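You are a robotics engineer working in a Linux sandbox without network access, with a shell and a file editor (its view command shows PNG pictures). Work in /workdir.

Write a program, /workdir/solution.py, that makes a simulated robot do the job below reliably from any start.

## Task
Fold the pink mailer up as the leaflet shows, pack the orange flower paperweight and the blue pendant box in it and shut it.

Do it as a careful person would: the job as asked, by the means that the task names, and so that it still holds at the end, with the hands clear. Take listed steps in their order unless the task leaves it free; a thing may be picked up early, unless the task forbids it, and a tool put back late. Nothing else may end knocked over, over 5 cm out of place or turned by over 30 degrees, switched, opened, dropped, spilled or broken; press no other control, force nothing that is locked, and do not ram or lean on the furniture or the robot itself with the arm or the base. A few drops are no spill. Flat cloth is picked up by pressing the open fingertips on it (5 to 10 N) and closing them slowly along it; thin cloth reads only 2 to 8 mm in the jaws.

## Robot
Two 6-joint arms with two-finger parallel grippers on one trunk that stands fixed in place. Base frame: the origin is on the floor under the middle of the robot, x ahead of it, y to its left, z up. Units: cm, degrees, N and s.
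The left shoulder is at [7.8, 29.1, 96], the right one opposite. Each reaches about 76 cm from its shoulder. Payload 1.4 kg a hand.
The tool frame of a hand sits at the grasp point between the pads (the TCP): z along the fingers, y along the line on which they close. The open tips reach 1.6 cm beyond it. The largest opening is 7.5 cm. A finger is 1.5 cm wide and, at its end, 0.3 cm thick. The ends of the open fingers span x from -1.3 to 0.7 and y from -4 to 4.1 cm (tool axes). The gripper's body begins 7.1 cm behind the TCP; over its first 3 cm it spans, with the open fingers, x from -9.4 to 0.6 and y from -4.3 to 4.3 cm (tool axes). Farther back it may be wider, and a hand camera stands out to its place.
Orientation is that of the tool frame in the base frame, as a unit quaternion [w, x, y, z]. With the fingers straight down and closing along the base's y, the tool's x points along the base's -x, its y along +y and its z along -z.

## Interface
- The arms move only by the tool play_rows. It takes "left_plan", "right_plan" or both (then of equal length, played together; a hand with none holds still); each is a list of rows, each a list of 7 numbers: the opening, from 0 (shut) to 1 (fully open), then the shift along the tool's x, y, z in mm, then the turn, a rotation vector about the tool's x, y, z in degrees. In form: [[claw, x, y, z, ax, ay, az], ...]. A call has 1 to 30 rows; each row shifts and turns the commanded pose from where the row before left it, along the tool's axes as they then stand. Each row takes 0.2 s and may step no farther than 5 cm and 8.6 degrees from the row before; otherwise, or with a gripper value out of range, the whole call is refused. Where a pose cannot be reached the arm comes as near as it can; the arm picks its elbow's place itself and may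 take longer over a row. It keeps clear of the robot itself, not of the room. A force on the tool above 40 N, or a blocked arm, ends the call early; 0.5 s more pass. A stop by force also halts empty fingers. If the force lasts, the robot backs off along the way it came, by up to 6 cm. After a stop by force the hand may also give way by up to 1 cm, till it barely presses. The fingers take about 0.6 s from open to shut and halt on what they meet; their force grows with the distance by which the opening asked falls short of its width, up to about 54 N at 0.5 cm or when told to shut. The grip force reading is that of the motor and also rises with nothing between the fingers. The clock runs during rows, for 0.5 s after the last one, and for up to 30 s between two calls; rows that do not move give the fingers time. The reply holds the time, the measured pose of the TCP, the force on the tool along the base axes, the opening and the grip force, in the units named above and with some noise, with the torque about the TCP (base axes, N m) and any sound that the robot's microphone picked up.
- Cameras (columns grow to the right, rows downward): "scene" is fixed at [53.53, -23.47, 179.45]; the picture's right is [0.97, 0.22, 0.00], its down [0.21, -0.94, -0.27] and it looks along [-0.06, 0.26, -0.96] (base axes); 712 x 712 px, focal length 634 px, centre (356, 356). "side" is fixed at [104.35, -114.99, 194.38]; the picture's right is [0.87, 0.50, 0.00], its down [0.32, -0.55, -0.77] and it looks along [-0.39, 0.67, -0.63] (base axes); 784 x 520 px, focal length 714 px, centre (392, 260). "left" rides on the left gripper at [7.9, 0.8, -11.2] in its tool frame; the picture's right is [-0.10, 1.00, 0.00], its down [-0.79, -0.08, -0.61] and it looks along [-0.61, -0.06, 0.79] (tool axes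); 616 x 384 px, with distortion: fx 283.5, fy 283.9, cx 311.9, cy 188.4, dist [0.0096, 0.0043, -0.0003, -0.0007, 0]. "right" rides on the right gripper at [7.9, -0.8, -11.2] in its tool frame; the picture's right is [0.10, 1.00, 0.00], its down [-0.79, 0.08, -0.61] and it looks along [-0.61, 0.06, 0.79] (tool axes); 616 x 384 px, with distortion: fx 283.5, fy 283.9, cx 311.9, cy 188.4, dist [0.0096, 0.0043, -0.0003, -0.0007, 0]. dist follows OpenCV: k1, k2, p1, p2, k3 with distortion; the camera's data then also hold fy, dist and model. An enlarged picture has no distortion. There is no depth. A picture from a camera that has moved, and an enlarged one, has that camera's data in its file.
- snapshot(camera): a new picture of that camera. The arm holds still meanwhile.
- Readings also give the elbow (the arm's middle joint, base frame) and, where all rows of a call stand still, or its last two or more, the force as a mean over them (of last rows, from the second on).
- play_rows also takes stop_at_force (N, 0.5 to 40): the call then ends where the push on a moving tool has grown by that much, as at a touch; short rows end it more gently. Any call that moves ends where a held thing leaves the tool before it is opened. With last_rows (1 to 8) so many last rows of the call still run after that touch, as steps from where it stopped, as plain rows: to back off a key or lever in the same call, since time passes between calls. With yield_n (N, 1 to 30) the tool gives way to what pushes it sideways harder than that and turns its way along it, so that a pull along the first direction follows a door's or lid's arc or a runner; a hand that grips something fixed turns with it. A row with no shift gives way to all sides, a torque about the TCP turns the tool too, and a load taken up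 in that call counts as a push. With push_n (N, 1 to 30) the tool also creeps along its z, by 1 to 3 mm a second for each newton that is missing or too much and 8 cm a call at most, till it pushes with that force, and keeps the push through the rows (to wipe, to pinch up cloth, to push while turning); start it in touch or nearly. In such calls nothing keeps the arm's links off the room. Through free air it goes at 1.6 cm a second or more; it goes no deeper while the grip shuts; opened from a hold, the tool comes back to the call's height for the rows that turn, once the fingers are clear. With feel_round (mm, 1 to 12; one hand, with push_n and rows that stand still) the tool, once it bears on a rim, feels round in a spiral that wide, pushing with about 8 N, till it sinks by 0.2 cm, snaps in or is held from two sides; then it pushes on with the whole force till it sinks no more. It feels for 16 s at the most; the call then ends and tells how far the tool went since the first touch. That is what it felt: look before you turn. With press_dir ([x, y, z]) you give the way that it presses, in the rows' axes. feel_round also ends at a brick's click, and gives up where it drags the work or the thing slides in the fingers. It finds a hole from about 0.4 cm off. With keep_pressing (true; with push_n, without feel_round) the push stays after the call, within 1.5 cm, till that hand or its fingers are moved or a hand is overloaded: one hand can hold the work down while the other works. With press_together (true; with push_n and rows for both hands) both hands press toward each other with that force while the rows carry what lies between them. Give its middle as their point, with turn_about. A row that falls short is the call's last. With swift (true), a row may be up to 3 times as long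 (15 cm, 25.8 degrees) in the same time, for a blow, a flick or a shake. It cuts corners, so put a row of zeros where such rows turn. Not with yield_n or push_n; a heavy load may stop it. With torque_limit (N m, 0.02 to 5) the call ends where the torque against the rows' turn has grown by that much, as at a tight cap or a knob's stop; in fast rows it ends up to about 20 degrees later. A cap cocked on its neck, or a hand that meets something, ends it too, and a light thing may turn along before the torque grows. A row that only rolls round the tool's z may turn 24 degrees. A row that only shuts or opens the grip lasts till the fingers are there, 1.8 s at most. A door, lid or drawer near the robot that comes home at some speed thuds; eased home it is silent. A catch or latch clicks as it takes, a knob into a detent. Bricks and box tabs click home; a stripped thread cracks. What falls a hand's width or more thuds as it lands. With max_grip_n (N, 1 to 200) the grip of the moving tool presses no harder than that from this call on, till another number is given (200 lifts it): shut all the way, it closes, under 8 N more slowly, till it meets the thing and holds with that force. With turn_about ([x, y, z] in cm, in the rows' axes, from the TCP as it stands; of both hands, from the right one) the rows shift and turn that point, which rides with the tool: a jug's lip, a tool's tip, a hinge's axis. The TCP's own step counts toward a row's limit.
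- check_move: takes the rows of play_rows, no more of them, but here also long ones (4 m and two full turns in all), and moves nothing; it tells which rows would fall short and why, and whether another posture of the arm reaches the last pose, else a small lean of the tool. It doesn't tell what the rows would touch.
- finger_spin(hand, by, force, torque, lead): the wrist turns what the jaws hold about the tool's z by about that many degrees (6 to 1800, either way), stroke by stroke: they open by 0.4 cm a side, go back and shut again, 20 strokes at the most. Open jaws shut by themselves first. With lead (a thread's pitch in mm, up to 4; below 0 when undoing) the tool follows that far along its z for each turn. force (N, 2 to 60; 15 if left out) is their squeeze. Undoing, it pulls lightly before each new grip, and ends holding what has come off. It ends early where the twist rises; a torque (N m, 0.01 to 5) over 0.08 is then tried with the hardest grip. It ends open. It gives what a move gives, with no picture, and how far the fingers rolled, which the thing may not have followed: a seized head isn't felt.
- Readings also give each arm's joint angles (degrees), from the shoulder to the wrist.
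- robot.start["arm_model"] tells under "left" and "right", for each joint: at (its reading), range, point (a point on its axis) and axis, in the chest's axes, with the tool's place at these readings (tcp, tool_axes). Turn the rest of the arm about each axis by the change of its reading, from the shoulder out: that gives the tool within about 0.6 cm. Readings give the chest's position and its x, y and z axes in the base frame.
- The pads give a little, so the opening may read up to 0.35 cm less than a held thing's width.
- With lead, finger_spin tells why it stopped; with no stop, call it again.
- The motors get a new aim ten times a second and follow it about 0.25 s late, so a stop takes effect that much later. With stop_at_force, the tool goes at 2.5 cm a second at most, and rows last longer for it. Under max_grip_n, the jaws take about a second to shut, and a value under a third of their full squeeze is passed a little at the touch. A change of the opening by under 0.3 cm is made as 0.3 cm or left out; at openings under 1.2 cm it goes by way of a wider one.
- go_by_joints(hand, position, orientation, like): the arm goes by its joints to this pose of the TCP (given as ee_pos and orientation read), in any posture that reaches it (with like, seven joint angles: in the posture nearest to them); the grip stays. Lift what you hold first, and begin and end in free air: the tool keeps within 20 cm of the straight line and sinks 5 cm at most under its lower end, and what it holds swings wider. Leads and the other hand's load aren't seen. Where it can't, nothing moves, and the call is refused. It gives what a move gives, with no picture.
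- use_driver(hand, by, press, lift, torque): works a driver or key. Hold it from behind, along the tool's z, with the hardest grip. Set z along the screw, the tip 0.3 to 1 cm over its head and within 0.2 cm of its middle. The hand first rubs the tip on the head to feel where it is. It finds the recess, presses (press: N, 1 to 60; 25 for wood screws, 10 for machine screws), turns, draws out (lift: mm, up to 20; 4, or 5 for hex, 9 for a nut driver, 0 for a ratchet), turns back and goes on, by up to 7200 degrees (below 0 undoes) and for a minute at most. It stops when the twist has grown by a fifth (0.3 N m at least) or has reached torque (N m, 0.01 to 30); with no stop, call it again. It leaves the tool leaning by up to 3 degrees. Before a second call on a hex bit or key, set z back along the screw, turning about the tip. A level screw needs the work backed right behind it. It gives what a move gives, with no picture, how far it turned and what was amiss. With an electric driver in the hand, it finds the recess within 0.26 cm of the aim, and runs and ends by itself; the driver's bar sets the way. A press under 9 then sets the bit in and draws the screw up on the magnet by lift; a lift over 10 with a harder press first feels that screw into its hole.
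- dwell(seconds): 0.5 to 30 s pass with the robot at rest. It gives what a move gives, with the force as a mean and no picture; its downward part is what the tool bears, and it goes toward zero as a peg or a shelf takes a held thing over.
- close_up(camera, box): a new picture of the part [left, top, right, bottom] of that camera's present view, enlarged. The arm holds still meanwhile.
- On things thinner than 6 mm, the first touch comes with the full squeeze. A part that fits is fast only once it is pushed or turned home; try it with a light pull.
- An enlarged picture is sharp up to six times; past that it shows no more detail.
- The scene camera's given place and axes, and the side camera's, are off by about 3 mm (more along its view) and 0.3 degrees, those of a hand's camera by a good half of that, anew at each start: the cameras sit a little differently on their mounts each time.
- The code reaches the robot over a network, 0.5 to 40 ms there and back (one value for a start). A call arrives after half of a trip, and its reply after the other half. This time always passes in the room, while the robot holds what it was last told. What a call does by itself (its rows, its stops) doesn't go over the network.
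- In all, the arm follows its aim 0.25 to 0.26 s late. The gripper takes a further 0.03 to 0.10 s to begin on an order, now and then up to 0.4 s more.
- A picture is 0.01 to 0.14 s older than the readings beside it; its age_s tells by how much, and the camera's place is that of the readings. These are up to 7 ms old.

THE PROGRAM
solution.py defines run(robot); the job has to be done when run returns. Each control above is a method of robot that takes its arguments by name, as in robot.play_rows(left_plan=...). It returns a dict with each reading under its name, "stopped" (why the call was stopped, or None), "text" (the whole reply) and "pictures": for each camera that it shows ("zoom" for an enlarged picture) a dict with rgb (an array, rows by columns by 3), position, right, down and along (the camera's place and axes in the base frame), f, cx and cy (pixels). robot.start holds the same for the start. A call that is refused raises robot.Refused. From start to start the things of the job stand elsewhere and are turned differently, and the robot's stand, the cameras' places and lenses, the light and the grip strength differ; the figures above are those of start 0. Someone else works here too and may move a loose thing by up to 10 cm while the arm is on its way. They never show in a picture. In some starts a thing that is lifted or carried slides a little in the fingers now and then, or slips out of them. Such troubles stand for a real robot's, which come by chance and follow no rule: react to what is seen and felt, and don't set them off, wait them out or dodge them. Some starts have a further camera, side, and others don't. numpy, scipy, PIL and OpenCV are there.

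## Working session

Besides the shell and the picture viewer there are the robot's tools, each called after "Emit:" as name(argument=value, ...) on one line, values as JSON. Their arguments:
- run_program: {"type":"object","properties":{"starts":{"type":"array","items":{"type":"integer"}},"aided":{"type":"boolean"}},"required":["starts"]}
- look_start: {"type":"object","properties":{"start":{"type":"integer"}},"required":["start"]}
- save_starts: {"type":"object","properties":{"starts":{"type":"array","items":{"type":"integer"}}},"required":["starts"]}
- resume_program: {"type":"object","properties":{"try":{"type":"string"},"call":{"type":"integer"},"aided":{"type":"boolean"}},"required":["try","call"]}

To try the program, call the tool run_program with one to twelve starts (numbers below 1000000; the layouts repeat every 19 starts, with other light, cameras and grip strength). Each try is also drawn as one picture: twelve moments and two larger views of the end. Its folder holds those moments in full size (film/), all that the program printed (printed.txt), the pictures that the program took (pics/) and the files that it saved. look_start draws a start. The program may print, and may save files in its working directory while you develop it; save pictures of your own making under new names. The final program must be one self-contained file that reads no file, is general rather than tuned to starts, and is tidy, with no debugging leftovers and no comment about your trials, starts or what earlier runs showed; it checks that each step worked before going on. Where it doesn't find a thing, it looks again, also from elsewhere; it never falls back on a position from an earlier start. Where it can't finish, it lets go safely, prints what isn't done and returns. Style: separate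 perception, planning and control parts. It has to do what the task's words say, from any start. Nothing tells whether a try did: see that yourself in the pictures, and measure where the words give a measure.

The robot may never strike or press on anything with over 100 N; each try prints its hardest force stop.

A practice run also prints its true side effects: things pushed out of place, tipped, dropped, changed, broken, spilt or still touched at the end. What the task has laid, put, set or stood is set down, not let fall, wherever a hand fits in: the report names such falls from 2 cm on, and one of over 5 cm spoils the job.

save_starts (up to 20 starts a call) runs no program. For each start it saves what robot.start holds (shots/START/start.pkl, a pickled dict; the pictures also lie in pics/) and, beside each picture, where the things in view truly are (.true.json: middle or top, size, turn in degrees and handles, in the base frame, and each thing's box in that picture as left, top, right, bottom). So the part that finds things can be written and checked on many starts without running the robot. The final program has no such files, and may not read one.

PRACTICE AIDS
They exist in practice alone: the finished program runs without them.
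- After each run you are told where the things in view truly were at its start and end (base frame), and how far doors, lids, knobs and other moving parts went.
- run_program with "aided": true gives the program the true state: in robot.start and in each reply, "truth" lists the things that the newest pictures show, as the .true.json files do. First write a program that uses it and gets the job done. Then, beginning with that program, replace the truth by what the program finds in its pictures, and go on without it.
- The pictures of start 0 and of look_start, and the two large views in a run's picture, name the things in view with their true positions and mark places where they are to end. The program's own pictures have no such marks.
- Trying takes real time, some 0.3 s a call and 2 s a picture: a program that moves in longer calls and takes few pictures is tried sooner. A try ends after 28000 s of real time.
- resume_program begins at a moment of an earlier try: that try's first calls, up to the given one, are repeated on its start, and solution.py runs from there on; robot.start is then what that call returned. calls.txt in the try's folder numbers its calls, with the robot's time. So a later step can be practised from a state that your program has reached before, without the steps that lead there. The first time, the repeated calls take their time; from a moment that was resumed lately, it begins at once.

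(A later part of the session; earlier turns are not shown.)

Emit:
run_program(starts=[47,49,50,51,52,53,54,55,56,62,64], aided=true)

```text
start 47: the program ran to its end; ended at 1549 s after 787 calls; force stops 0; side effects: none; picture: runs/094_start47/film.png
truly, at the start (base frame, cm): pink mailer middle [41.8, 21.4, 74.1], turned -86.0 degrees; orange flower paperweight middle [52.8, -17.4, 76.2], turned -56.0 degrees; pink mailer inside top [42.2, 21.4, 74.3], turned -86.0 degrees; blue pendant box middle [61.5, -11.5, 76.1], turned -51.0 degrees; pink mailer front wall middle [34.1, 20.8, 74.1], turned to 0.0 degrees (shut 90.0, open 0.0); pink mailer left front ear middle [33.4, 31.5, 74.1], turned to -0.0 degrees (shut 90.0, open 0.0); pink mailer left outer wall middle [41.0, 32.8, 74.1], turned to -0.0 degrees (shut 90.0, open 0.0); pink mailer right front ear middle [35.0, 10.1, 74.1], turned to -0.0 degrees (shut 90.0, open 0.0); pink mailer left wall top middle [40.8, 35.8, 74.1], turned to -0.0 degrees (shut 90.0, open 0.0); pink mailer left inner wall middle [40.6, 38.7, 74.1], turned to -0.0 degrees (shut 90.0, open 0.0); pink mailer right outer wall middle [42.7, 9.9, 74.1], turned to -0.0 degrees (shut 90.0, open 0.0); pink mailer back wall middle [49.6, 21.9, 74.1], turned to -0.0 degrees (shut 90.0, open 0.0); pink mailer left back ear middle [48.7, 32.6, 74.1], turned to 0.0 degrees (shut 90.0, open 0.0); pink mailer right wall top middle [42.9, 6.9, 74.1], turned to -0.0 degrees (shut 90.0, open 0.0); pink mailer right back ear middle [50.3, 11.2, 74.1], turned to 0.0 degrees (shut 90.0, open 0.0); pink mailer right inner wall middle [43.1, 4.0, 74.1], turned to -0.0 degrees (shut 90.0, open 0.0)
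truly, at the end (base frame, cm): pink mailer middle [45.9, 13.0, 74.1], turned -79.0 degrees; orange flower paperweight middle [46.2, 9.8, 75.4], turned 5.0 degrees; pink mailer inside top [46.3, 13.1, 74.3], turned -79.0 degrees; blue pendant box middle [45.2, 16.2, 75.3], turned -80.0 degrees; pink mailer left wall top middle [44.3, 21.3, 79.5], turned to 82.3 degrees (shut 90.0, open 0.0); pink mailer left front ear middle [41.4, 20.8, 76.7], turned to 89.4 degrees (shut 90.0, open 0.0); pink mailer left outer wall middle [44.2, 21.7, 76.8], turned to 89.5 degrees (shut 90.0, open 0.0); pink mailer left lid wing middle [44.5, 20.5, 77.3], turned to 90.7 degrees (shut 90.0, open 0.0); pink mailer left inner wall middle [44.4, 21.0, 77.0], turned to 96.8 degrees (shut 90.0, open 0.0); pink mailer left back ear middle [47.1, 21.9, 76.6], turned to 89.5 degrees (shut 90.0, open 0.0); pink mailer lid middle [46.0, 13.0, 79.2], turned to 91.1 degrees (shut 90.0, open 0.0); pink mailer front wall middle [40.8, 12.0, 76.8], turned to 89.3 degrees (shut 90.0, open 0.0); pink mailer tuck flap middle [41.1, 12.1, 76.7], turned to 88.4 degrees (shut 90.0, open 0.0); pink mailer back wall middle [50.9, 13.9, 76.8], turned to 91.2 degrees (shut 90.0, open 0.0); pink mailer right wall top middle [47.5, 4.6, 79.5], turned to 81.2 degrees (shut 90.0, open 0.0); pink mailer right lid wing middle [47.4, 5.4, 77.3], turned to 89.7 degrees (shut 90.0, open 0.0)
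truly, parts that move: pink mailer front wall turns from 90 (shut) to 0 (open) degrees: 0 at the start, 0 to 158.9 on the way, 89.3 at the end; pink mailer left front ear turns from 90 (shut) to 0 (open) degrees: -0 at the start, -71.9 to 161.9 on the way, 89.4 at the end; pink mailer left outer wall turns from 90 (shut) to 0 (open) degrees: -0 at the start, -0.1 to 90.5 on the way, 89.5 at the end; pink mailer right front ear turns from 90 (shut) to 0 (open) degrees: -0 at the start, -71.9 to 155.1 on the way, 89.4 at the end; pink mailer left wall top turns from 90 (shut) to 0 (open) degrees: -0 at the start, -0 to 95 on the way, 82.3 at the end; pink mailer left inner wall turns from 90 (shut) to 0 (open) degrees: -0 at the start, -0 to 112.8 on the way, 96.8 at the end; pink mailer right outer wall turns from 90 (shut) to 0 (open) degrees: -0 at the start, -0.1 to 90.6 on the way, 89.5 at the end; pink mailer back wall turns from 90 (shut) to 0 (open) degrees: -0 at the start, -0 to 91.5 on the way, 91.2 at the end

   in_place [-0.   -0.01 -0.16] 0.95 168
LOOK [ 48.12  27.07 -95.51] FW=92 BW=91 TF=50 RFE=92 RBE=93 ROW=91 RWT=46 RIW=121 RLW=91 LFE=96 LBE=91 LOW=90 LWT=71 LIW=100 LLW=91 cpu 1.7
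TRUE [ 48.4  27.1 -95. ] FW=91 BW=90 L=1 TF=48 RFE=90 RBE=89 ROW=90 RWT=81 RIW=98 RLW=90 LFE=90 LBE=89 LOW=90 LWT=82 LIW=97 LLW=91 | err [-0.28 -0.03 -0.51] RBE=3 RWT=-35 RIW=23 LFE=7 LWT=-11 LIW=3
MARK 721  stage 8 t 0 real 2436
STEP fold in the tuck flap call 721
   find_place [ 44  12 -80] cpu 0.4
  move to [ 44  12 -80]
   plan_move (array([ 46.75,  22.05, -90.34]), 'left', np.float64(101.2), [array([-3.  , -5.03,  3.3 ])]) cpu 1.8
   in_place [ 0.    0.   -0.02] 0.95 226
LOOK [ 46.63  22.19 -90.14] FW=92 BW=91 TF=50 RFE=92 RBE=93 ROW=91 RWT=46 RIW=121 RLW=90 LFE=96 LBE=91 LOW=90 LWT=71 LIW=100 LLW=91 cpu 1.1
TRUE [ 46.9  22.2 -90. ] FW=91 BW=90 L=1 TF=48 RFE=90 RBE=89 ROW=90 RWT=81 RIW=98 RLW=90 LFE=90 LBE=89 LOW=90 LWT=82 LIW=97 LLW=91 | err [-0.27 -0.01 -0.14] RBE=3 RWT=-35 RIW=23 LFE=7 LWT=-11 LIW=3
MARK 732  stage 8 t 0 real 2465
   plan_move (array([ 44.,  12., -80.]), 'right', np.float64(24.8), [array([-3.  , -5.04,  3.3 ])]) cpu 0.3
   in_place [ 0.    0.   -0.12] 0.96 163
LOOK [ 44.6   13.14 -79.12] FW=91 BW=91 TF=49 RFE=92 RBE=93 ROW=92 RWT=46 RIW=121 RLW=91 LFE=96 LBE=91 LOW=89 LWT=71 LIW=100 LLW=91 cpu 2.7
TRUE [ 44.8  13.1 -79. ] FW=90 BW=90 TF=48 RFE=90 RBE=89 ROW=90 RWT=81 RIW=98 RLW=90 LFE=89 LBE=89 LOW=90 LWT=82 LIW=97 LLW=91 | err [-0.2   0.04 -0.12] RBE=3 RWT=-35 RIW=23 LFE=7 LWT=-11 LIW=3
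MARK 744  stage 8 t 0 real 2496
  plan left 9
   in_place [-0.    0.01 -0.12] 0.95 233
LOOK [ 44.81  12.63 -79.46] FW=91 BW=92 L=32 TF=84 RFE=92 RBE=93 ROW=92 RWT=47 RIW=121 RLW=91 LFE=96 LBE=91 LOW=90 LWT=71 LIW=100 LLW=92 cpu 12.8
TRUE [ 45.1  12.6 -79. ] FW=90 BW=91 L=33 TF=82 RFE=89 RBE=89 ROW=90 RWT=81 RIW=98 RLW=90 LFE=89 LBE=90 LOW=90 LWT=82 LIW=97 LLW=91 | err [-0.29  0.03 -0.46] RBE=3 RWT=-34 RIW=23 LFE=7 LWT=-11 LIW=3
MARK 760  stage 8 t 0 real 2570
STEP shut the lid call 760
  plan left 0
   in_place [-0.01  0.02 -0.08] 0.88 66
LOOK [ 45.66  13.05 -79.21] FW=90 BW=92 L=93 TF=84 RFE=92 RBE=93 ROW=92 RWT=47 RIW=120 RLW=73 LFE=96 LBE=91 LOW=90 LWT=71 LIW=100 LLW=68 cpu 7.5
TRUE [ 45.9  13.  -79. ] FW=89 BW=91 L=91 TF=88 RFE=89 RBE=89 ROW=90 RWT=81 RIW=98 RLW=90 LFE=89 LBE=90 LOW=90 LWT=82 LIW=97 LLW=91 | err [-0.24  0.05 -0.21] TF=-5 RBE=3 RWT=-34 RIW=22 RLW=-16 LFE=7 LWT=-12 LIW=3 LLW=-23
MARK 787  stage 8 t 0 real 2645

start 49: the program ran to its end; ended at 1533 s after 783 calls; force stops 0; side effects: none; picture: runs/094_start49/film.png
truly, at the start (base frame, cm): pink mailer middle [31.3, 11.8, 74.1], turned -20.0 degrees; orange flower paperweight middle [57.3, -14.4, 76.2], turned 30.0 degrees; pink mailer inside top [31.4, 12.2, 74.3], turned -20.0 degrees; blue pendant box middle [52.1, -5.3, 76.1], turned 35.0 degrees; pink mailer back wall middle [34.0, 19.1, 74.1], turned to -0.0 degrees (shut 90.0, open 0.0); pink mailer left back ear middle [23.9, 22.7, 74.1], turned to 0.0 degrees (shut 90.0, open 0.0); pink mailer left outer wall middle [20.5, 15.8, 74.1], turned to -0.0 degrees (shut 90.0, open 0.0); pink mailer left wall top middle [17.7, 16.9, 74.1], turned to -0.0 degrees (shut 90.0, open 0.0); pink mailer lid middle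 [36.7, 26.3, 74.1], turned to -0.0 degrees (shut 90.0, open 0.0); pink mailer left lid wing middle [27.7, 29.7, 74.1], turned to 0.0 degrees (shut 90.0, open 0.0); pink mailer front wall middle [28.6, 4.5, 74.1], turned to 0.0 degrees (shut 90.0, open 0.0); pink mailer left inner wall middle [15.0, 17.9, 74.1], turned to -0.0 degrees (shut 90.0, open 0.0); pink mailer left front ear middle [18.6, 8.4, 74.1], turned to -0.0 degrees (shut 90.0, open 0.0); pink mailer right back ear middle [44.0, 15.2, 74.1], turned to 0.0 degrees (shut 90.0, open 0.0); pink mailer right outer wall middle [42.1, 7.8, 74.1], turned to -0.0 degrees (shut 90.0, open 0.0); pink mailer right lid wing middle [45.7, 23.0, 74.1], turned to 0.0 degrees (shut 90.0, open 0.0)
truly, at the end (base frame, cm): pink mailer middle [39.0, 26.5, 74.1], turned -79.0 degrees; orange flower paperweight middle [40.2, 23.2, 75.4], turned 50.0 degrees; pink mailer inside top [39.4, 26.6, 74.3], turned -79.0 degrees; blue pendant box middle [38.1, 29.8, 75.3], turned 101.0 degrees; pink mailer left wall top middle [37.4, 34.9, 79.5], turned to 80.6 degrees (shut 90.0, open 0.0); pink mailer lid middle [39.1, 26.5, 79.2], turned to 91.3 degrees (shut 90.0, open 0.0); pink mailer left front ear middle [34.5, 34.3, 76.7], turned to 89.4 degrees (shut 90.0, open 0.0); pink mailer left lid wing middle [37.6, 34.0, 77.3], turned to 91.0 degrees (shut 90.0, open 0.0); pink mailer left inner wall middle [37.5, 34.5, 77.0], turned to 98.5 degrees (shut 90.0, open 0.0); pink mailer front wall middle [33.9, 25.5, 76.8], turned to 89.3 degrees (shut 90.0, open 0.0); pink mailer left outer wall middle [37.3, 35.2, 76.8], turned to 89.5 degrees (shut 90.0, open 0.0); pink mailer tuck flap middle [34.2, 25.6, 76.7], turned to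 88.2 degrees (shut 90.0, open 0.0); pink mailer left back ear middle [40.2, 35.4, 76.6], turned to 89.5 degrees (shut 90.0, open 0.0); pink mailer right wall top middle [40.6, 18.1, 79.5], turned to 82.1 degrees (shut 90.0, open 0.0); pink mailer back wall middle [44.0, 27.5, 76.8], turned to 91.2 degrees (shut 90.0, open 0.0); pink mailer right lid wing middle [40.5, 19.0, 77.3], turned to 91.5 degrees (shut 90.0, open 0.0)
truly, parts that move: pink mailer back wall turns from 90 (shut) to 0 (open) degrees: -0 at the start, -0.3 to 91.5 on the way, 91.2 at the end; pink mailer left back ear turns from 90 (shut) to 0 (open) degrees: 0 at the start, 0 to 151.3 on the way, 89.5 at the end; pink mailer left outer wall turns from 90 (shut) to 0 (open) degrees: -0 at the start, -0.2 to 90.5 on the way, 89.5 at the end; pink mailer left wall top turns from 90 (shut) to 0 (open) degrees: -0 at the start, -0.1 to 92.8 on the way, 80.6 at the end; pink mailer lid turns from 90 (shut) to 0 (open) degrees: -0 at the start, -2.3 to 91.5 on the way, 91.3 at the end; pink mailer left lid wing turns from 90 (shut) to 0 (open) degrees: 0 at the start, 0 to 153 on the way, 91 at the end; pink mailer front wall turns from 90 (shut) to 0 (open) degrees: 0 at the start, 0 to 157.9 on the way, 89.3 at the end; pink mailer left inner wall turns from 90 (shut) to 0 (open) degrees: -0 at the start, -0 to 109.9 on the way, 98.5 at the end
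k the lid in
STEP bend the tuck flap call 690
   find_place [ 38  27 -80] cpu 2.6
  move to [ 38  27 -80]
   plan_move (array([ 38.04,  17.93, -79.85]), 'right', np.float64(4.5), [array([-3.  , -5.03,  3.3 ])]) cpu 0.3
   in_place [-0.02 -0.01  0.4 ] 0.91 105
LOOK [ 38.3   17.75 -80.19] FW=92 BW=92 L=-1 RFE=88 RBE=89 ROW=91 RWT=89 RIW=100 RLW=93 LFE=92 LBE=91 LOW=90 LWT=92 LIW=97 LLW=92 cpu 1.1
TRUE [ 38.1  17.6 -80. ] FW=91 BW=90 RFE=89 RBE=89 ROW=90 RWT=82 RIW=97 RLW=92 LFE=90 LBE=89 LOW=90 LWT=80 LIW=99 LLW=91 | err [ 0.2   0.15 -0.19] RWT=7 LWT=12
MARK 703  stage 8 t 0 real 2387
   plan_move (array([ 38.,  27., -80.]), 'right', np.float64(7.5), [array([-3.  , -5.06,  3.3 ])]) cpu 0.3
   in_place [0.02 0.01 0.05] 0.91 107
LOOK [ 38.19  26.73 -80.78] FW=91 BW=92 L=-1 RFE=88 RBE=89 ROW=91 RWT=89 RIW=100 RLW=93 LFE=92 LBE=91 LOW=90 LWT=92 LIW=97 LLW=92 cpu 1.1
TRUE [ 38.   26.6 -81. ] FW=90 BW=90 RFE=89 RBE=89 ROW=90 RWT=82 RIW=97 RLW=92 LFE=90 LBE=89 LOW=90 LWT=81 LIW=99 LLW=91 | err [0.19 0.13 0.22] RWT=7 LWT=12
MARK 715  stage 8 t 0 real 2412
  plan right 15
   in_place [ 0.01 -0.01 -0.12] 0.92 177
LOOK [ 38.31  26.89 -79.97] FW=92 BW=91 TF=50 RFE=88 RBE=89 ROW=91 RWT=89 RIW=100 RLW=93 LFE=92 LBE=91 LOW=90 LWT=92 LIW=97 LLW=92 cpu 1.8
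TRUE [ 38.1  26.7 -80. ] FW=91 BW=90 L=1 TF=50 RFE=90 RBE=89 ROW=90 RWT=82 RIW=97 RLW=92 LFE=90 LBE=89 LOW=90 LWT=81 LIW=99 LLW=91 | err [0.21 0.19 0.03] RWT=7 LWT=11
MARK 738  stage 8 t 0 real 2525
STEP fold in the tuck flap call 738
  plan left 11
   in_place [ 0.01 -0.    0.02] 0.93 269
TEXT 748 ['stopped in row 4 (left hand): the held thing left the tool; the commanded pose is now the measured one']
LOOK [ 38.3   26.3  -78.96] FW=92 BW=92 L=32 TF=80 RFE=88 RBE=89 ROW=90 RWT=89 RIW=100 RLW=92 LFE=92 LBE=91 LOW=90 LWT=92 LIW=97 LLW=92 cpu 6.5
TRUE [ 38.1  26.1 -79. ] FW=91 BW=91 L=32 TF=77 RFE=90 RBE=89 ROW=90 RWT=82 RIW=97 RLW=92 LFE=90 LBE=90 LOW=90 LWT=81 LIW=98 LLW=91 | err [0.2  0.2  0.04] RWT=7 LWT=11
MARK 757  stage 8 t 0 real 2600
STEP shut the lid call 757
  plan left 0
   in_place [ 0.01  0.02 -0.1 ] 0.92 102
LOOK [ 39.18  26.69 -79.08] FW=90 BW=92 L=91 TF=104 RFE=88 RBE=89 ROW=90 RWT=89 RIW=100 RLW=70 LFE=92 LBE=91 LOW=90 LWT=91 LIW=97 LLW=88 cpu 7.6
TRUE [ 39.   26.5 -79. ] FW=89 BW=91 L=91 TF=88 RFE=89 RBE=89 ROW=90 RWT=82 RIW=97 RLW=92 LFE=89 LBE=90 LOW=90 LWT=81 LIW=98 LLW=91 | err [ 0.18  0.19 -0.08] TF=16 RWT=7 RIW=3 RLW=-22 LWT=11
MARK 783  stage 8 t 0 real 2674

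start 50: the program ran to its end; ended at 762 s after 333 calls; force stops 0; side effects: none; picture: runs/094_start50/film.png
truly, at the start (base frame, cm): pink mailer middle [32.3, 10.8, 74.1], turned -57.0 degrees; orange flower paperweight middle [54.6, -11.0, 76.2], turned -41.0 degrees; pink mailer inside top [32.6, 11.1, 74.3], turned -57.0 degrees; blue pendant box middle [61.6, -3.1, 76.1], turned -36.0 degrees; pink mailer left back ear middle [32.7, 24.0, 74.1], turned to 0.0 degrees (shut 90.0, open 0.0); pink mailer back wall middle [38.8, 15.1, 74.1], turned to -0.0 degrees (shut 90.0, open 0.0); pink mailer left outer wall middle [25.9, 20.4, 74.1], turned to -0.0 degrees (shut 90.0, open 0.0); pink mailer left lid wing middle [39.9, 27.4, 74.1], turned to 0.0 degrees (shut 90.0, open 0.0); pink mailer left wall top middle [24.3, 22.9, 74.1], turned to -0.0 degrees (shut 90.0, open 0.0); pink mailer lid middle [45.1, 19.3, 74.1], turned to -0.0 degrees (shut 90.0, open 0.0); pink mailer left inner wall middle [22.7, 25.3, 74.1], turned to -0.0 degrees (shut 90.0, open 0.0); pink mailer left front ear middle [19.9, 15.6, 74.1], turned to -0.0 degrees (shut 90.0, open 0.0); pink mailer front wall middle [25.8, 6.6, 74.1], turned to 0.0 degrees (shut 90.0, open 0.0); pink mailer right back ear middle [44.6, 6.1, 74.1], turned to 0.0 degrees (shut 90.0, open 0.0); pink mailer tuck flap middle [51.2, 23.4, 74.1], turned to -0.0 degrees (shut 90.0, open 0.0); pink mailer right lid wing middle [50.5, 11.4, 74.1], turned to 0.0 degrees (shut 90.0, open 0.0)
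truly, at the end (base frame, cm): pink mailer middle [30.1, 7.7, 74.1], turned -35.0 degrees; orange flower paperweight middle [54.6, -11.0, 76.2], turned -41.0 degrees; pink mailer inside top [30.4, 8.1, 74.3], turned -35.0 degrees; blue pendant box middle [61.6, -3.1, 76.1], turned -36.0 degrees; pink mailer left lid wing middle [31.3, 26.0, 74.2], turned to 0.0 degrees (shut 90.0, open 0.0); pink mailer left back ear middle [25.8, 20.2, 74.2], turned to 0.0 degrees (shut 90.0, open 0.0); mailer leaflet middle [52.2, 44.5, 87.3], turned -52.0 degrees; pink mailer tuck flap middle [43.3, 26.3, 74.2], turned to 0.0 degrees (shut 90.0, open 0.0); pink mailer lid middle [39.1, 20.3, 74.2], turned to -0.0 degrees (shut 90.0, open 0.0); pink mailer back wall middle [34.7, 14.1, 74.2], turned to 0.0 degrees (shut 90.0, open 0.0); pink mailer left wall top middle [18.3, 16.1, 74.2], turned to 0.1 degrees (shut 90.0, open 0.0); pink mailer left outer wall middle [20.8, 14.4, 74.2], turned to 0.0 degrees (shut 90.0, open 0.0); pink mailer left inner wall middle [16.0, 17.8, 74.2], turned to 0.0 degrees (shut 90.0, open 0.0); pink mailer right lid wing middle [47.0, 14.8, 74.2], turned to 0.0 degrees (shut 90.0, open 0.0); pink mailer left front ear middle [17.0, 7.8, 74.9], turned to 0.0 degrees (shut 90.0, open 0.0); pink mailer right back ear middle [43.3, 7.8, 74.2], turned to 0.0 degrees (shut 90.0, open 0.0)
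truly, parts that move: pink mailer left back ear turns from 90 (shut) to 0 (open) degrees: 0 at the start, 0 to 0 on the way, 0 at the end; pink mailer back wall turns from 90 (shut) to 0 (open) degrees: -0 at the start, -0 to -0 on the way, 0 at the end; pink mailer left outer wall turns from 90 (shut) to 0 (open) degrees: -0 at the start, -0 to 0.1 on the way, 0 at the end; pink mailer left lid wing turns from 90 (shut) to 0 (open) degrees: 0 at the start, 0 to 0 on the way, 0 at the end; pink mailer left wall top turns from 90 (shut) to 0 (open) degrees: -0 at the start, -0 to 0.1 on the way, 0.1 at the end; pink mailer lid turns from 90 (shut) to 0 (open) degrees: -0 at the start, -0 to -0 on the way, -0 at the end; pink mailer left inner wall turns from 90 (shut) to 0 (open) degrees: -0 at the start, -0 to -0 on the way, 0 at the end; pink mailer left front ear turns from 90 (shut) to 0 (open) degrees: -0 at the start, -0 to -0 on the way, 0 at the end
 np.float64(8.2), [array([-11.5 ,  -0.  ,   0.36]), array([17.  , -0.  ,  0.38])]) cpu 3.5
   in_place [-0.02  0.03  0.02] 0.94 224
LOOK [ 30.06   9.25 -43.89] FW=15 BW=-2 L=1 TF=1 RFE=-1 RBE=-2 ROW=-3 RWT=2 RIW=2 RLW=-1 LIW=1 cpu 1.5
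TRUE [ 30.3   9.1 -44. ] FW=17 | err [-0.24  0.15  0.11] ROW=-3
MARK 230  stage 2 t 0 real 1044
  plan right 22
   in_place [ 0.    0.02 -0.01] 0.92 370
Trying to fold up the front wall: the fingertips didn't get behind the front wall
LOOK [ 30.57   8.61 -44.03] FW=14 BW=-2 L=2 TF=1 RBE=-2 ROW=-3 RWT=2 RIW=2 RLW=-1 LIW=1 cpu 3.5
TRUE [ 30.8   8.4 -44. ] FW=16 | err [-0.23  0.21 -0.03] ROW=-3
MARK 252  stage 2 t 0 real 1093
STEP fold up the front wall call 252
  plan right 21
Trying to fold up the front wall: the fingertips didn't get behind the front wall
LOOK [ 31.11   7.9  -44.02] FW=16 BW=-2 L=2 TF=1 RFE=-1 RBE=-2 ROW=-3 RWT=2 RIW=2 RLW=-1 LIW=2 cpu 3.4
TRUE [ 31.3   7.7 -44. ] FW=18 | err [-0.19  0.2  -0.02] ROW=-3
MARK 273  stage 2 t 0 real 1148
STEP fold up the front wall call 273
   find_place [ 28   9 -30] cpu 30.9
  move to [ 28   9 -30]
   plan_move (array([ 28.,   9., -30.]), 'left', np.float64(9.0), [array([ 0. , 15.5,  0.3]), array([17.  , -0.  ,  0.36])]) cpu 3.5
LOOK [ 29.03   9.44 -36.39] FW=16 BW=-2 L=2 RFE=-2 RBE=-2 ROW=-3 RWT=2 RIW=2 LOW=-1 LIW=2 LLW=1 cpu 3.1
TRUE [ 29.3   9.2 -36. ] FW=18 | err [-0.27  0.24 -0.39] ROW=-3
MARK 282  stage 2 t 0 real 1246
   plan_move (array([ 28.,   9., -30.]), 'left', np.float64(9.0), [array([-0. , 15.5,  0.3]), array([17.  , -0.  ,  0.38])]) cpu 3.5
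LOOK [ 28.81   9.39 -35.41] FW=15 BW=-2 L=3 RFE=-1 RBE=-2 ROW=-4 RWT=2 RIW=2 RLW=-1 LFE=2 LOW=-1 LIW=2 LLW=1 cpu 3.2
TRUE [ 29.1   9.2 -35. ] FW=18 | err [-0.29  0.19 -0.41] ROW=-4
MARK 291  stage 2 t 0 real 1276
  plan right 16
Trying to fold up the front wall: the fingertips didn't get behind the front wall
LOOK [ 29.41   8.69 -35.49] FW=14 BW=-2 L=3 RFE=-1 RBE=-2 ROW=-4 RWT=2 RIW=1 RLW=-1 LOW=-2 LIW=2 LLW=1 cpu 3.8
TRUE [ 29.7   8.5 -36. ] FW=16 | err [-0.29  0.19  0.51] ROW=-4
MARK 312  stage 2 t 0 real 1322
STEP fold up the front wall call 312
  plan right 15
Trying to fold up the front wall: the fingertips didn't get behind the front wall
LOOK [ 29.91   7.94 -35.34] FW=14 BW=-2 L=3 RFE=-1 RBE=-2 ROW=-4 RWT=3 RIW=1 RLW=-1 LOW=-2 LIW=2 LLW=1 cpu 3.9
TRUE [ 30.1   7.7 -35. ] FW=16 | err [-0.19  0.24 -0.34] ROW=-4
MARK 333  stage 2 t 0 real 1378
STUCK failed to fold up the front wall

start 51: the program ran to its end; ended at 1453 s after 744 calls; force stops 0; side effects: none; picture: runs/094_start51/film.png
truly, at the start (base frame, cm): pink mailer middle [37.1, 20.0, 74.1], turned -64.0 degrees; orange flower paperweight middle [38.8, -13.4, 76.2], turned -178.0 degrees; pink mailer inside top [37.5, 20.1, 74.3], turned -64.0 degrees; blue pendant box middle [39.1, -23.9, 76.1], turned -173.0 degrees; pink mailer front wall middle [30.1, 16.6, 74.1], turned to 0.0 degrees (shut 90.0, open 0.0); pink mailer left front ear middle [25.6, 26.3, 74.1], turned to -0.0 degrees (shut 90.0, open 0.0); pink mailer left outer wall middle [32.1, 30.3, 74.1], turned to -0.0 degrees (shut 90.0, open 0.0); pink mailer right front ear middle [34.9, 7.0, 74.1], turned to -0.0 degrees (shut 90.0, open 0.0); pink mailer left wall top middle [30.8, 33.0, 74.1], turned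 to -0.0 degrees (shut 90.0, open 0.0); pink mailer right outer wall middle [42.1, 9.6, 74.1], turned to -0.0 degrees (shut 90.0, open 0.0); pink mailer back wall middle [44.2, 23.3, 74.1], turned to -0.0 degrees (shut 90.0, open 0.0); pink mailer left inner wall middle [29.6, 35.6, 74.1], turned to -0.0 degrees (shut 90.0, open 0.0); pink mailer left back ear middle [39.4, 32.9, 74.1], turned to 0.0 degrees (shut 90.0, open 0.0); pink mailer right wall top middle [43.4, 6.9, 74.1], turned to -0.0 degrees (shut 90.0, open 0.0); pink mailer right back ear middle [48.7, 13.6, 74.1], turned to 0.0 degrees (shut 90.0, open 0.0); pink mailer right inner wall middle [44.7, 4.3, 74.1], turned to -0.0 degrees (shut 90.0, open 0.0)
truly, at the end (base frame, cm): pink mailer middle [43.8, 16.9, 74.1], turned -85.0 degrees; orange flower paperweight middle [44.0, 13.6, 75.4], turned -124.0 degrees; pink mailer inside top [44.2, 16.9, 74.3], turned -85.0 degrees; blue pendant box middle [42.8, 20.4, 75.3], turned -82.0 degrees; pink mailer left wall top middle [43.1, 25.4, 79.5], turned to 88.5 degrees (shut 90.0, open 0.0); pink mailer left front ear middle [40.1, 25.1, 76.7], turned to 89.4 degrees (shut 90.0, open 0.0); pink mailer left lid wing middle [43.2, 24.6, 77.4], turned to 91.0 degrees (shut 90.0, open 0.0); pink mailer left outer wall middle [43.0, 25.7, 76.8], turned to 89.5 degrees (shut 90.0, open 0.0); pink mailer left inner wall middle [43.1, 25.0, 76.9], turned to 90.7 degrees (shut 90.0, open 0.0); pink mailer lid middle [43.8, 16.9, 79.3], turned to 90.3 degrees (shut 90.0, open 0.0); pink mailer left back ear middle [45.9, 25.6, 76.6], turned to 89.4 degrees (shut 90.0, open 0.0); pink mailer tuck flap middle [38.9, 16.5, 76.9], turned to 89.2 degrees (shut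 90.0, open 0.0); purple gift board middle [38.9, -19.4, 74.5], turned -178.0 degrees; pink mailer front wall middle [38.6, 16.5, 76.8], turned to 89.3 degrees (shut 90.0, open 0.0); pink mailer back wall middle [48.9, 17.3, 76.8], turned to 91.2 degrees (shut 90.0, open 0.0); pink mailer right wall top middle [44.5, 8.4, 79.5], turned to 82.7 degrees (shut 90.0, open 0.0)
truly, parts that move: pink mailer front wall turns from 90 (shut) to 0 (open) degrees: 0 at the start, 0 to 145.6 on the way, 89.3 at the end; pink mailer left front ear turns from 90 (shut) to 0 (open) degrees: -0 at the start, -26 to 146.9 on the way, 89.4 at the end; pink mailer left outer wall turns from 90 (shut) to 0 (open) degrees: -0 at the start, -0.4 to 90.5 on the way, 89.5 at the end; pink mailer right front ear turns from 90 (shut) to 0 (open) degrees: -0 at the start, -26 to 165.1 on the way, 89.4 at the end; pink mailer left wall top turns from 90 (shut) to 0 (open) degrees: -0 at the start, -0.1 to 96.5 on the way, 88.5 at the end; pink mailer right outer wall turns from 90 (shut) to 0 (open) degrees: -0 at the start, -0.1 to 90.6 on the way, 89.5 at the end; pink mailer back wall turns from 90 (shut) to 0 (open) degrees: -0 at the start, -0.2 to 91.5 on the way, 91.2 at the end; pink mailer left inner wall turns from 90 (shut) to 0 (open) degrees: -0 at the start, -0 to 100.9 on the way, 90.7 at the end
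-0.04 -0.16] RWT=5 LFE=-6 LWT=-11 LIW=22
MARK 627  stage 7 t 0 real 2095
STEP bend the right lid wing call 627
  plan right 21
   in_place [-0.    0.02 -0.09] 0.88 171
LOOK [ 42.4  17.3 -84. ] FW=91 BW=91 L=-3 RFE=92 RBE=90 ROW=90 RWT=88 RIW=99 RLW=64 LFE=83 LBE=88 LOW=89 LWT=70 LIW=120 LLW=91 cpu 4.8
TRUE [ 42.9  17.4 -84. ] FW=91 BW=90 L=-1 RFE=89 RBE=89 ROW=90 RWT=83 RIW=97 RLW=63 LFE=89 LBE=89 LOW=90 LWT=81 LIW=98 LLW=91 | err [-0.5 -0.1  0. ] RWT=5 LFE=-6 LWT=-11 LIW=22
MARK 651  stage 7 t 0 real 2192
STEP fold in the right lid wing call 651
  plan right 16
   in_place [-0.01  0.03 -0.14] 0.85 151
LOOK [ 42.64  17.39 -84.87] FW=91 BW=92 L=-3 RFE=92 RBE=90 ROW=90 RWT=88 RIW=99 RLW=93 LFE=84 LBE=88 LOW=89 LWT=69 LIW=120 LLW=91 cpu 4.9
TRUE [ 43.2  17.4 -85. ] FW=90 BW=90 RFE=89 RBE=89 ROW=90 RWT=83 RIW=97 RLW=92 LFE=89 LBE=89 LOW=90 LWT=85 LIW=94 LLW=91 | err [-0.56 -0.01  0.13] RWT=5 LFE=-6 LWT=-16 LIW=26
MARK 675  stage 7 t 0 real 2296
STAGE tuck the lid in
STEP bend the tuck flap call 675
  plan right 16
   in_place [-0.01  0.02 -0.11] 0.86 143
LOOK [ 42.57  17.5  -84.8 ] FW=92 BW=91 L=-2 TF=52 RFE=92 RBE=90 ROW=90 RWT=88 RIW=99 RLW=93 LFE=84 LBE=88 LOW=89 LWT=69 LIW=121 LLW=90 cpu 3.7
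TRUE [ 43.1  17.5 -85. ] FW=91 BW=90 TF=50 RFE=90 RBE=89 ROW=90 RWT=83 RIW=96 RLW=92 LFE=89 LBE=89 LOW=90 LWT=88 LIW=91 LLW=91 | err [-0.53  0.    0.2 ] RWT=5 LFE=-6 LWT=-19 LIW=30
MARK 699  stage 8 t 0 real 2412
STEP fold in the tuck flap call 699
  plan left 9
   in_place [-0.06  0.01  0.36] 0.85 40
TEXT 709 ['stopped in row 15 (left hand): the held thing left the tool; the commanded pose is now the measured one']
LOOK [ 42.72  16.73 -85.15] FW=92 BW=92 L=30 TF=83 RFE=92 RBE=90 ROW=90 RWT=88 RIW=99 RLW=93 LFE=83 LBE=88 LOW=90 LWT=69 LIW=121 LLW=90 cpu 13.2
TRUE [ 43.3  16.7 -85. ] FW=91 BW=91 L=31 TF=80 RFE=90 RBE=89 ROW=90 RWT=83 RIW=96 RLW=92 LFE=89 LBE=89 LOW=90 LWT=88 LIW=91 LLW=91 | err [-0.58  0.03 -0.15] RWT=5 LFE=-6 LWT=-20 LIW=31
MARK 719  stage 8 t 0 real 2486
STEP shut the lid call 719
  plan left 0
   in_place [ 0.    0.01 -0.08] 0.91 82
LOOK [ 43.25  16.8  -85.35] FW=90 BW=92 L=90 TF=85 RFE=88 RBE=90 ROW=92 RWT=88 RIW=99 RLW=88 LFE=83 LBE=88 LOW=89 LWT=70 LIW=122 LLW=66 cpu 15.4
TRUE [ 43.8  16.9 -85. ] FW=89 BW=91 L=90 TF=89 RFE=89 RBE=89 ROW=90 RWT=83 RIW=96 RLW=92 LFE=89 LBE=89 LOW=90 LWT=88 LIW=91 LLW=91 | err [-0.55 -0.1  -0.35] TF=-5 RWT=6 RLW=-4 LFE=-6 LWT=-19 LIW=31 LLW=-25
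MARK 744  stage 8 t 0 real 2572

start 52: the program ran to its end; ended at 1589 s after 803 calls; force stops 0; side effects: none; picture: runs/094_start52/film.png
truly, at the start (base frame, cm): pink mailer middle [22.6, 9.7, 74.1], turned -50.0 degrees; orange flower paperweight middle [57.6, 11.7, 76.2], turned 161.0 degrees; pink mailer inside top [22.9, 10.0, 74.3], turned -50.0 degrees; blue pendant box middle [54.2, 1.8, 76.1], turned 166.0 degrees; pink mailer right front ear middle [23.5, -3.4, 74.1], turned to -0.0 degrees (shut 90.0, open 0.0); pink mailer lid middle [34.4, 19.6, 74.1], turned to -0.0 degrees (shut 90.0, open 0.0); pink mailer left lid wing middle [28.4, 27.0, 74.1], turned to 0.0 degrees (shut 90.0, open 0.0); pink mailer right wall top middle [31.8, -1.4, 74.1], turned to 0.0 degrees (shut 90.0, open 0.0); pink mailer right outer wall middle [29.9, 0.9, 74.1], turned to -0.0 degrees (shut 90.0, open 0.0); pink mailer right inner wall middle [33.7, -3.6, 74.1], turned to 0.0 degrees (shut 90.0, open 0.0); pink mailer tuck flap middle [40.0, 24.2, 74.1], turned to -0.0 degrees (shut 90.0, open 0.0); pink mailer back wall middle [28.6, 14.7, 74.1], turned to -0.0 degrees (shut 90.0, open 0.0); pink mailer left back ear middle [21.6, 22.9, 74.1], turned to 0.0 degrees (shut 90.0, open 0.0); pink mailer right lid wing middle [40.6, 12.3, 74.1], turned to 0.0 degrees (shut 90.0, open 0.0); pink mailer front wall middle [16.6, 4.8, 74.1], turned to -0.0 degrees (shut 90.0, open 0.0); pink mailer right back ear middle [35.3, 6.4, 74.1], turned to 0.0 degrees (shut 90.0, open 0.0)
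truly, at the end (base frame, cm): pink mailer middle [40.7, 17.3, 74.1], turned -86.0 degrees; orange flower paperweight middle [40.8, 14.2, 75.4], turned -125.0 degrees; pink mailer inside top [41.1, 17.3, 74.3], turned -86.0 degrees; blue pendant box middle [40.4, 20.7, 75.3], turned 93.0 degrees; pink mailer left wall top middle [40.1, 25.8, 79.5], turned to 89.4 degrees (shut 90.0, open 0.0); pink mailer left front ear middle [37.2, 25.6, 76.7], turned to 89.4 degrees (shut 90.0, open 0.0); pink mailer left lid wing middle [40.2, 25.0, 77.4], turned to 89.5 degrees (shut 90.0, open 0.0); pink mailer left outer wall middle [40.1, 26.1, 76.8], turned to 89.5 degrees (shut 90.0, open 0.0); pink mailer left inner wall middle [40.1, 25.4, 76.9], turned to 89.8 degrees (shut 90.0, open 0.0); pink mailer left back ear middle [43.0, 25.9, 76.6], turned to 89.4 degrees (shut 90.0, open 0.0); pink mailer lid middle [40.7, 17.3, 79.3], turned to 90.5 degrees (shut 90.0, open 0.0); pink mailer tuck flap middle [35.8, 16.9, 76.8], turned to 89.0 degrees (shut 90.0, open 0.0); pink mailer front wall middle [35.5, 16.9, 76.8], turned to 89.3 degrees (shut 90.0, open 0.0); pink mailer back wall middle [45.8, 17.6, 76.8], turned to 91.2 degrees (shut 90.0, open 0.0); pink mailer right wall top middle [41.3, 8.8, 79.5], turned to 82.7 degrees (shut 90.0, open 0.0); pink mailer right lid wing middle [41.2, 9.5, 77.4], turned to 88.8 degrees (shut 90.0, open 0.0)
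truly, parts that move: pink mailer right front ear turns from 90 (shut) to 0 (open) degrees: -0 at the start, -27.8 to 155 on the way, 89.4 at the end; pink mailer lid turns from 90 (shut) to 0 (open) degrees: -0 at the start, -2.8 to 91.3 on the way, 90.5 at the end; pink mailer left lid wing turns from 90 (shut) to 0 (open) degrees: 0 at the start, 0 to 151.6 on the way, 89.5 at the end; pink mailer right wall top turns from 90 (shut) to 0 (open) degrees: 0 at the start, -0.2 to 94.8 on the way, 82.7 at the end; pink mailer right outer wall turns from 90 (shut) to 0 (open) degrees: -0 at the start, -0.1 to 90.6 on the way, 89.5 at the end; pink mailer right inner wall turns from 90 (shut) to 0 (open) degrees: 0 at the start, 0 to 108.4 on the way, 96.4 at the end; pink mailer tuck flap turns from 90 (shut) to 0 (open) degrees: -0 at the start, -0.4 to 137.2 on the way, 89 at the end; pink mailer back wall turns from 90 (shut) to 0 (open) degrees: -0 at the start, -0 to 91.5 on the way, 91.2 at the end
=-1 LFE=89 LBE=89 LOW=90 LWT=83 LIW=96 LLW=90 | err [-0.45 -0.17  0.27] RBE=-6 RWT=-7 RIW=18 LWT=-4 LIW=15
MARK 692  stage 7 t 0 real 2455
STEP bend the right lid wing call 692
  plan right 18
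   in_place [-0.01  0.02  0.02] 0.90 204
LOOK [ 39.75  17.33 -83.82] FW=92 BW=91 L=-2 RFE=88 RBE=83 ROW=90 RWT=76 RIW=114 RLW=63 LFE=92 LBE=90 LOW=90 LWT=79 LIW=111 LLW=90 cpu 1.8
TRUE [ 40.2  17.5 -84. ] FW=91 BW=90 L=-1 RFE=89 RBE=89 ROW=90 RWT=83 RIW=96 RLW=62 LFE=89 LBE=89 LOW=90 LWT=83 LIW=96 LLW=90 | err [-0.45 -0.17  0.18] RBE=-6 RWT=-7 RIW=18 LWT=-4 LIW=15
MARK 715  stage 7 t 0 real 2564
STEP fold in the right lid wing call 715
  plan right 16
   in_place [-0.01  0.01  0.04] 0.88 182
LOOK [ 39.87  17.39 -85.38] FW=91 BW=91 L=-2 TF=1 RFE=88 RBE=84 ROW=90 RWT=76 RIW=114 RLW=91 LFE=92 LBE=90 LOW=90 LWT=78 LIW=110 LLW=89 cpu 1.8
TRUE [ 40.3  17.6 -85. ] FW=90 BW=90 RFE=89 RBE=89 ROW=90 RWT=83 RIW=96 RLW=90 LFE=89 LBE=89 LOW=90 LWT=87 LIW=92 LLW=90 | err [-0.43 -0.21 -0.38] RBE=-6 RWT=-7 RIW=18 LWT=-8 LIW=18
MARK 740  stage 7 t 0 real 2678
STAGE tuck the lid in
STEP bend the tuck flap call 740
  plan right 21
   in_place [0.   0.01 0.01] 0.89 176
LOOK [ 39.92  17.47 -85.75] FW=92 BW=92 TF=47 RFE=88 RBE=84 ROW=90 RWT=76 RIW=114 RLW=89 LFE=92 LBE=90 LOW=90 LWT=79 LIW=111 LLW=89 cpu 1.8
TRUE [ 40.4  17.7 -86. ] FW=90 BW=91 L=1 TF=47 RFE=89 RBE=89 ROW=90 RWT=83 RIW=96 RLW=86 LFE=89 LBE=89 LOW=90 LWT=89 LIW=90 LLW=90 | err [-0.48 -0.23  0.25] RBE=-6 RWT=-7 RIW=18 LWT=-11 LIW=21
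MARK 764  stage 8 t 0 real 2790
STEP fold in the tuck flap call 764
  plan left 7
   in_place [-0.    0.01  0.06] 0.90 206
LOOK [ 39.57  16.95 -85.75] FW=92 BW=91 L=33 TF=81 RFE=88 RBE=84 ROW=91 RWT=76 RIW=114 RLW=89 LFE=92 LBE=90 LOW=90 LWT=79 LIW=111 LLW=89 cpu 6.2
TRUE [ 40.   17.2 -86. ] FW=91 BW=91 L=33 TF=80 RFE=89 RBE=89 ROW=90 RWT=83 RIW=96 RLW=88 LFE=89 LBE=89 LOW=90 LWT=89 LIW=90 LLW=90 | err [-0.43 -0.25  0.25] RBE=-6 RWT=-7 RIW=18 LWT=-10 LIW=21
MARK 779  stage 8 t 0 real 2849
STEP shut the lid call 779
  plan left 0
   in_place [-0.   -0.01  0.09] 0.90 202
LOOK [ 40.23  17.06 -86.13] FW=90 BW=92 L=89 TF=85 RFE=88 RBE=84 ROW=91 RWT=76 RIW=114 RLW=69 LFE=92 LBE=90 LOW=90 LWT=79 LIW=111 LLW=67 cpu 7.3
TRUE [ 40.7  17.3 -86. ] FW=89 BW=91 L=90 TF=89 RFE=89 RBE=89 ROW=90 RWT=83 RIW=96 RLW=89 LFE=89 LBE=89 LOW=90 LWT=89 LIW=90 LLW=90 | err [-0.47 -0.24 -0.13] TF=-4 RBE=-5 RWT=-7 RIW=18 RLW=-20 LWT=-10 LIW=21 LLW=-22
MARK 803  stage 8 t 0 real 2913

start 53: the program ran to its end; ended at 2233 s after 1049 calls; force stops 0; side effects: none; picture: runs/094_start53/film.png
truly, at the start (base frame, cm): pink mailer middle [30.5, 13.3, 74.1], turned -18.0 degrees; orange flower paperweight middle [49.9, -14.7, 76.2], turned 39.0 degrees; pink mailer inside top [30.6, 13.7, 74.3], turned -18.0 degrees; blue pendant box middle [43.3, -6.6, 76.1], turned 44.0 degrees; pink mailer back wall middle [32.9, 20.7, 74.1], turned to -0.0 degrees (shut 90.0, open 0.0); pink mailer lid middle [35.2, 28.0, 74.1], turned to -0.0 degrees (shut 90.0, open 0.0); pink mailer right lid wing middle [44.4, 25.1, 74.1], turned to 0.0 degrees (shut 90.0, open 0.0); pink mailer right back ear middle [43.1, 17.3, 74.1], turned to 0.0 degrees (shut 90.0, open 0.0); pink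 mailer left lid wing middle [26.1, 31.0, 74.1], turned to 0.0 degrees (shut 90.0, open 0.0); pink mailer tuck flap middle [37.4, 34.9, 74.1], turned to -0.0 degrees (shut 90.0, open 0.0); pink mailer left back ear middle [22.6, 23.9, 74.1], turned to 0.0 degrees (shut 90.0, open 0.0); pink mailer right outer wall middle [41.4, 9.8, 74.1], turned to -0.0 degrees (shut 90.0, open 0.0); pink mailer right wall top middle [44.3, 8.9, 74.1], turned to -0.0 degrees (shut 90.0, open 0.0); pink mailer left outer wall middle [19.5, 16.8, 74.1], turned to -0.0 degrees (shut 90.0, open 0.0); pink mailer front wall middle [28.1, 5.9, 74.1], turned to 0.0 degrees (shut 90.0, open 0.0); mailer leaflet middle [56.2, 37.8, 87.3], turned -60.0 degrees
truly, at the end (base frame, cm): pink mailer middle [34.7, 13.0, 79.3], turned -85.0 degrees; orange flower paperweight middle [36.3, 9.8, 76.5], turned 95.0 degrees; pink mailer inside top [34.8, 13.1, 78.9], turned -85.0 degrees; blue pendant box middle [35.6, 16.6, 77.8], turned 95.0 degrees; pink mailer left front ear middle [36.4, 21.8, 82.2], turned to 89.4 degrees (shut 90.0, open 0.0); pink mailer left outer wall middle [36.5, 22.1, 79.3], turned to 89.5 degrees (shut 90.0, open 0.0); pink mailer left inner wall middle [36.8, 21.4, 79.3], turned to 98.1 degrees (shut 90.0, open 0.0); pink mailer left wall top middle [39.2, 22.0, 79.3], turned to 81.0 degrees (shut 90.0, open 0.0); pink mailer front wall middle [37.3, 13.3, 84.5], turned to 90.5 degrees (shut 90.0, open 0.0); pink mailer left back ear middle [36.5, 21.8, 76.4], turned to 89.4 degrees (shut 90.0, open 0.0); pink mailer left lid wing middle [43.0, 21.5, 78.1], turned to 90.8 degrees (shut 90.0, open 0.0); mailer leaflet middle [56.8, 38.4, 87.3], turned -58.0 degrees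; pink mailer tuck flap middle [48.1, 14.3, 80.6], turned to 86.4 degrees (shut 90.0, open 0.0); pink mailer right front ear middle [37.9, 4.8, 82.2], turned to 89.5 degrees (shut 90.0, open 0.0); pink mailer back wall middle [37.4, 13.3, 74.1], turned to 89.5 degrees (shut 90.0, open 0.0); pink mailer lid middle [44.5, 14.0, 76.3], turned to 25.8 degrees (shut 90.0, open 0.0)
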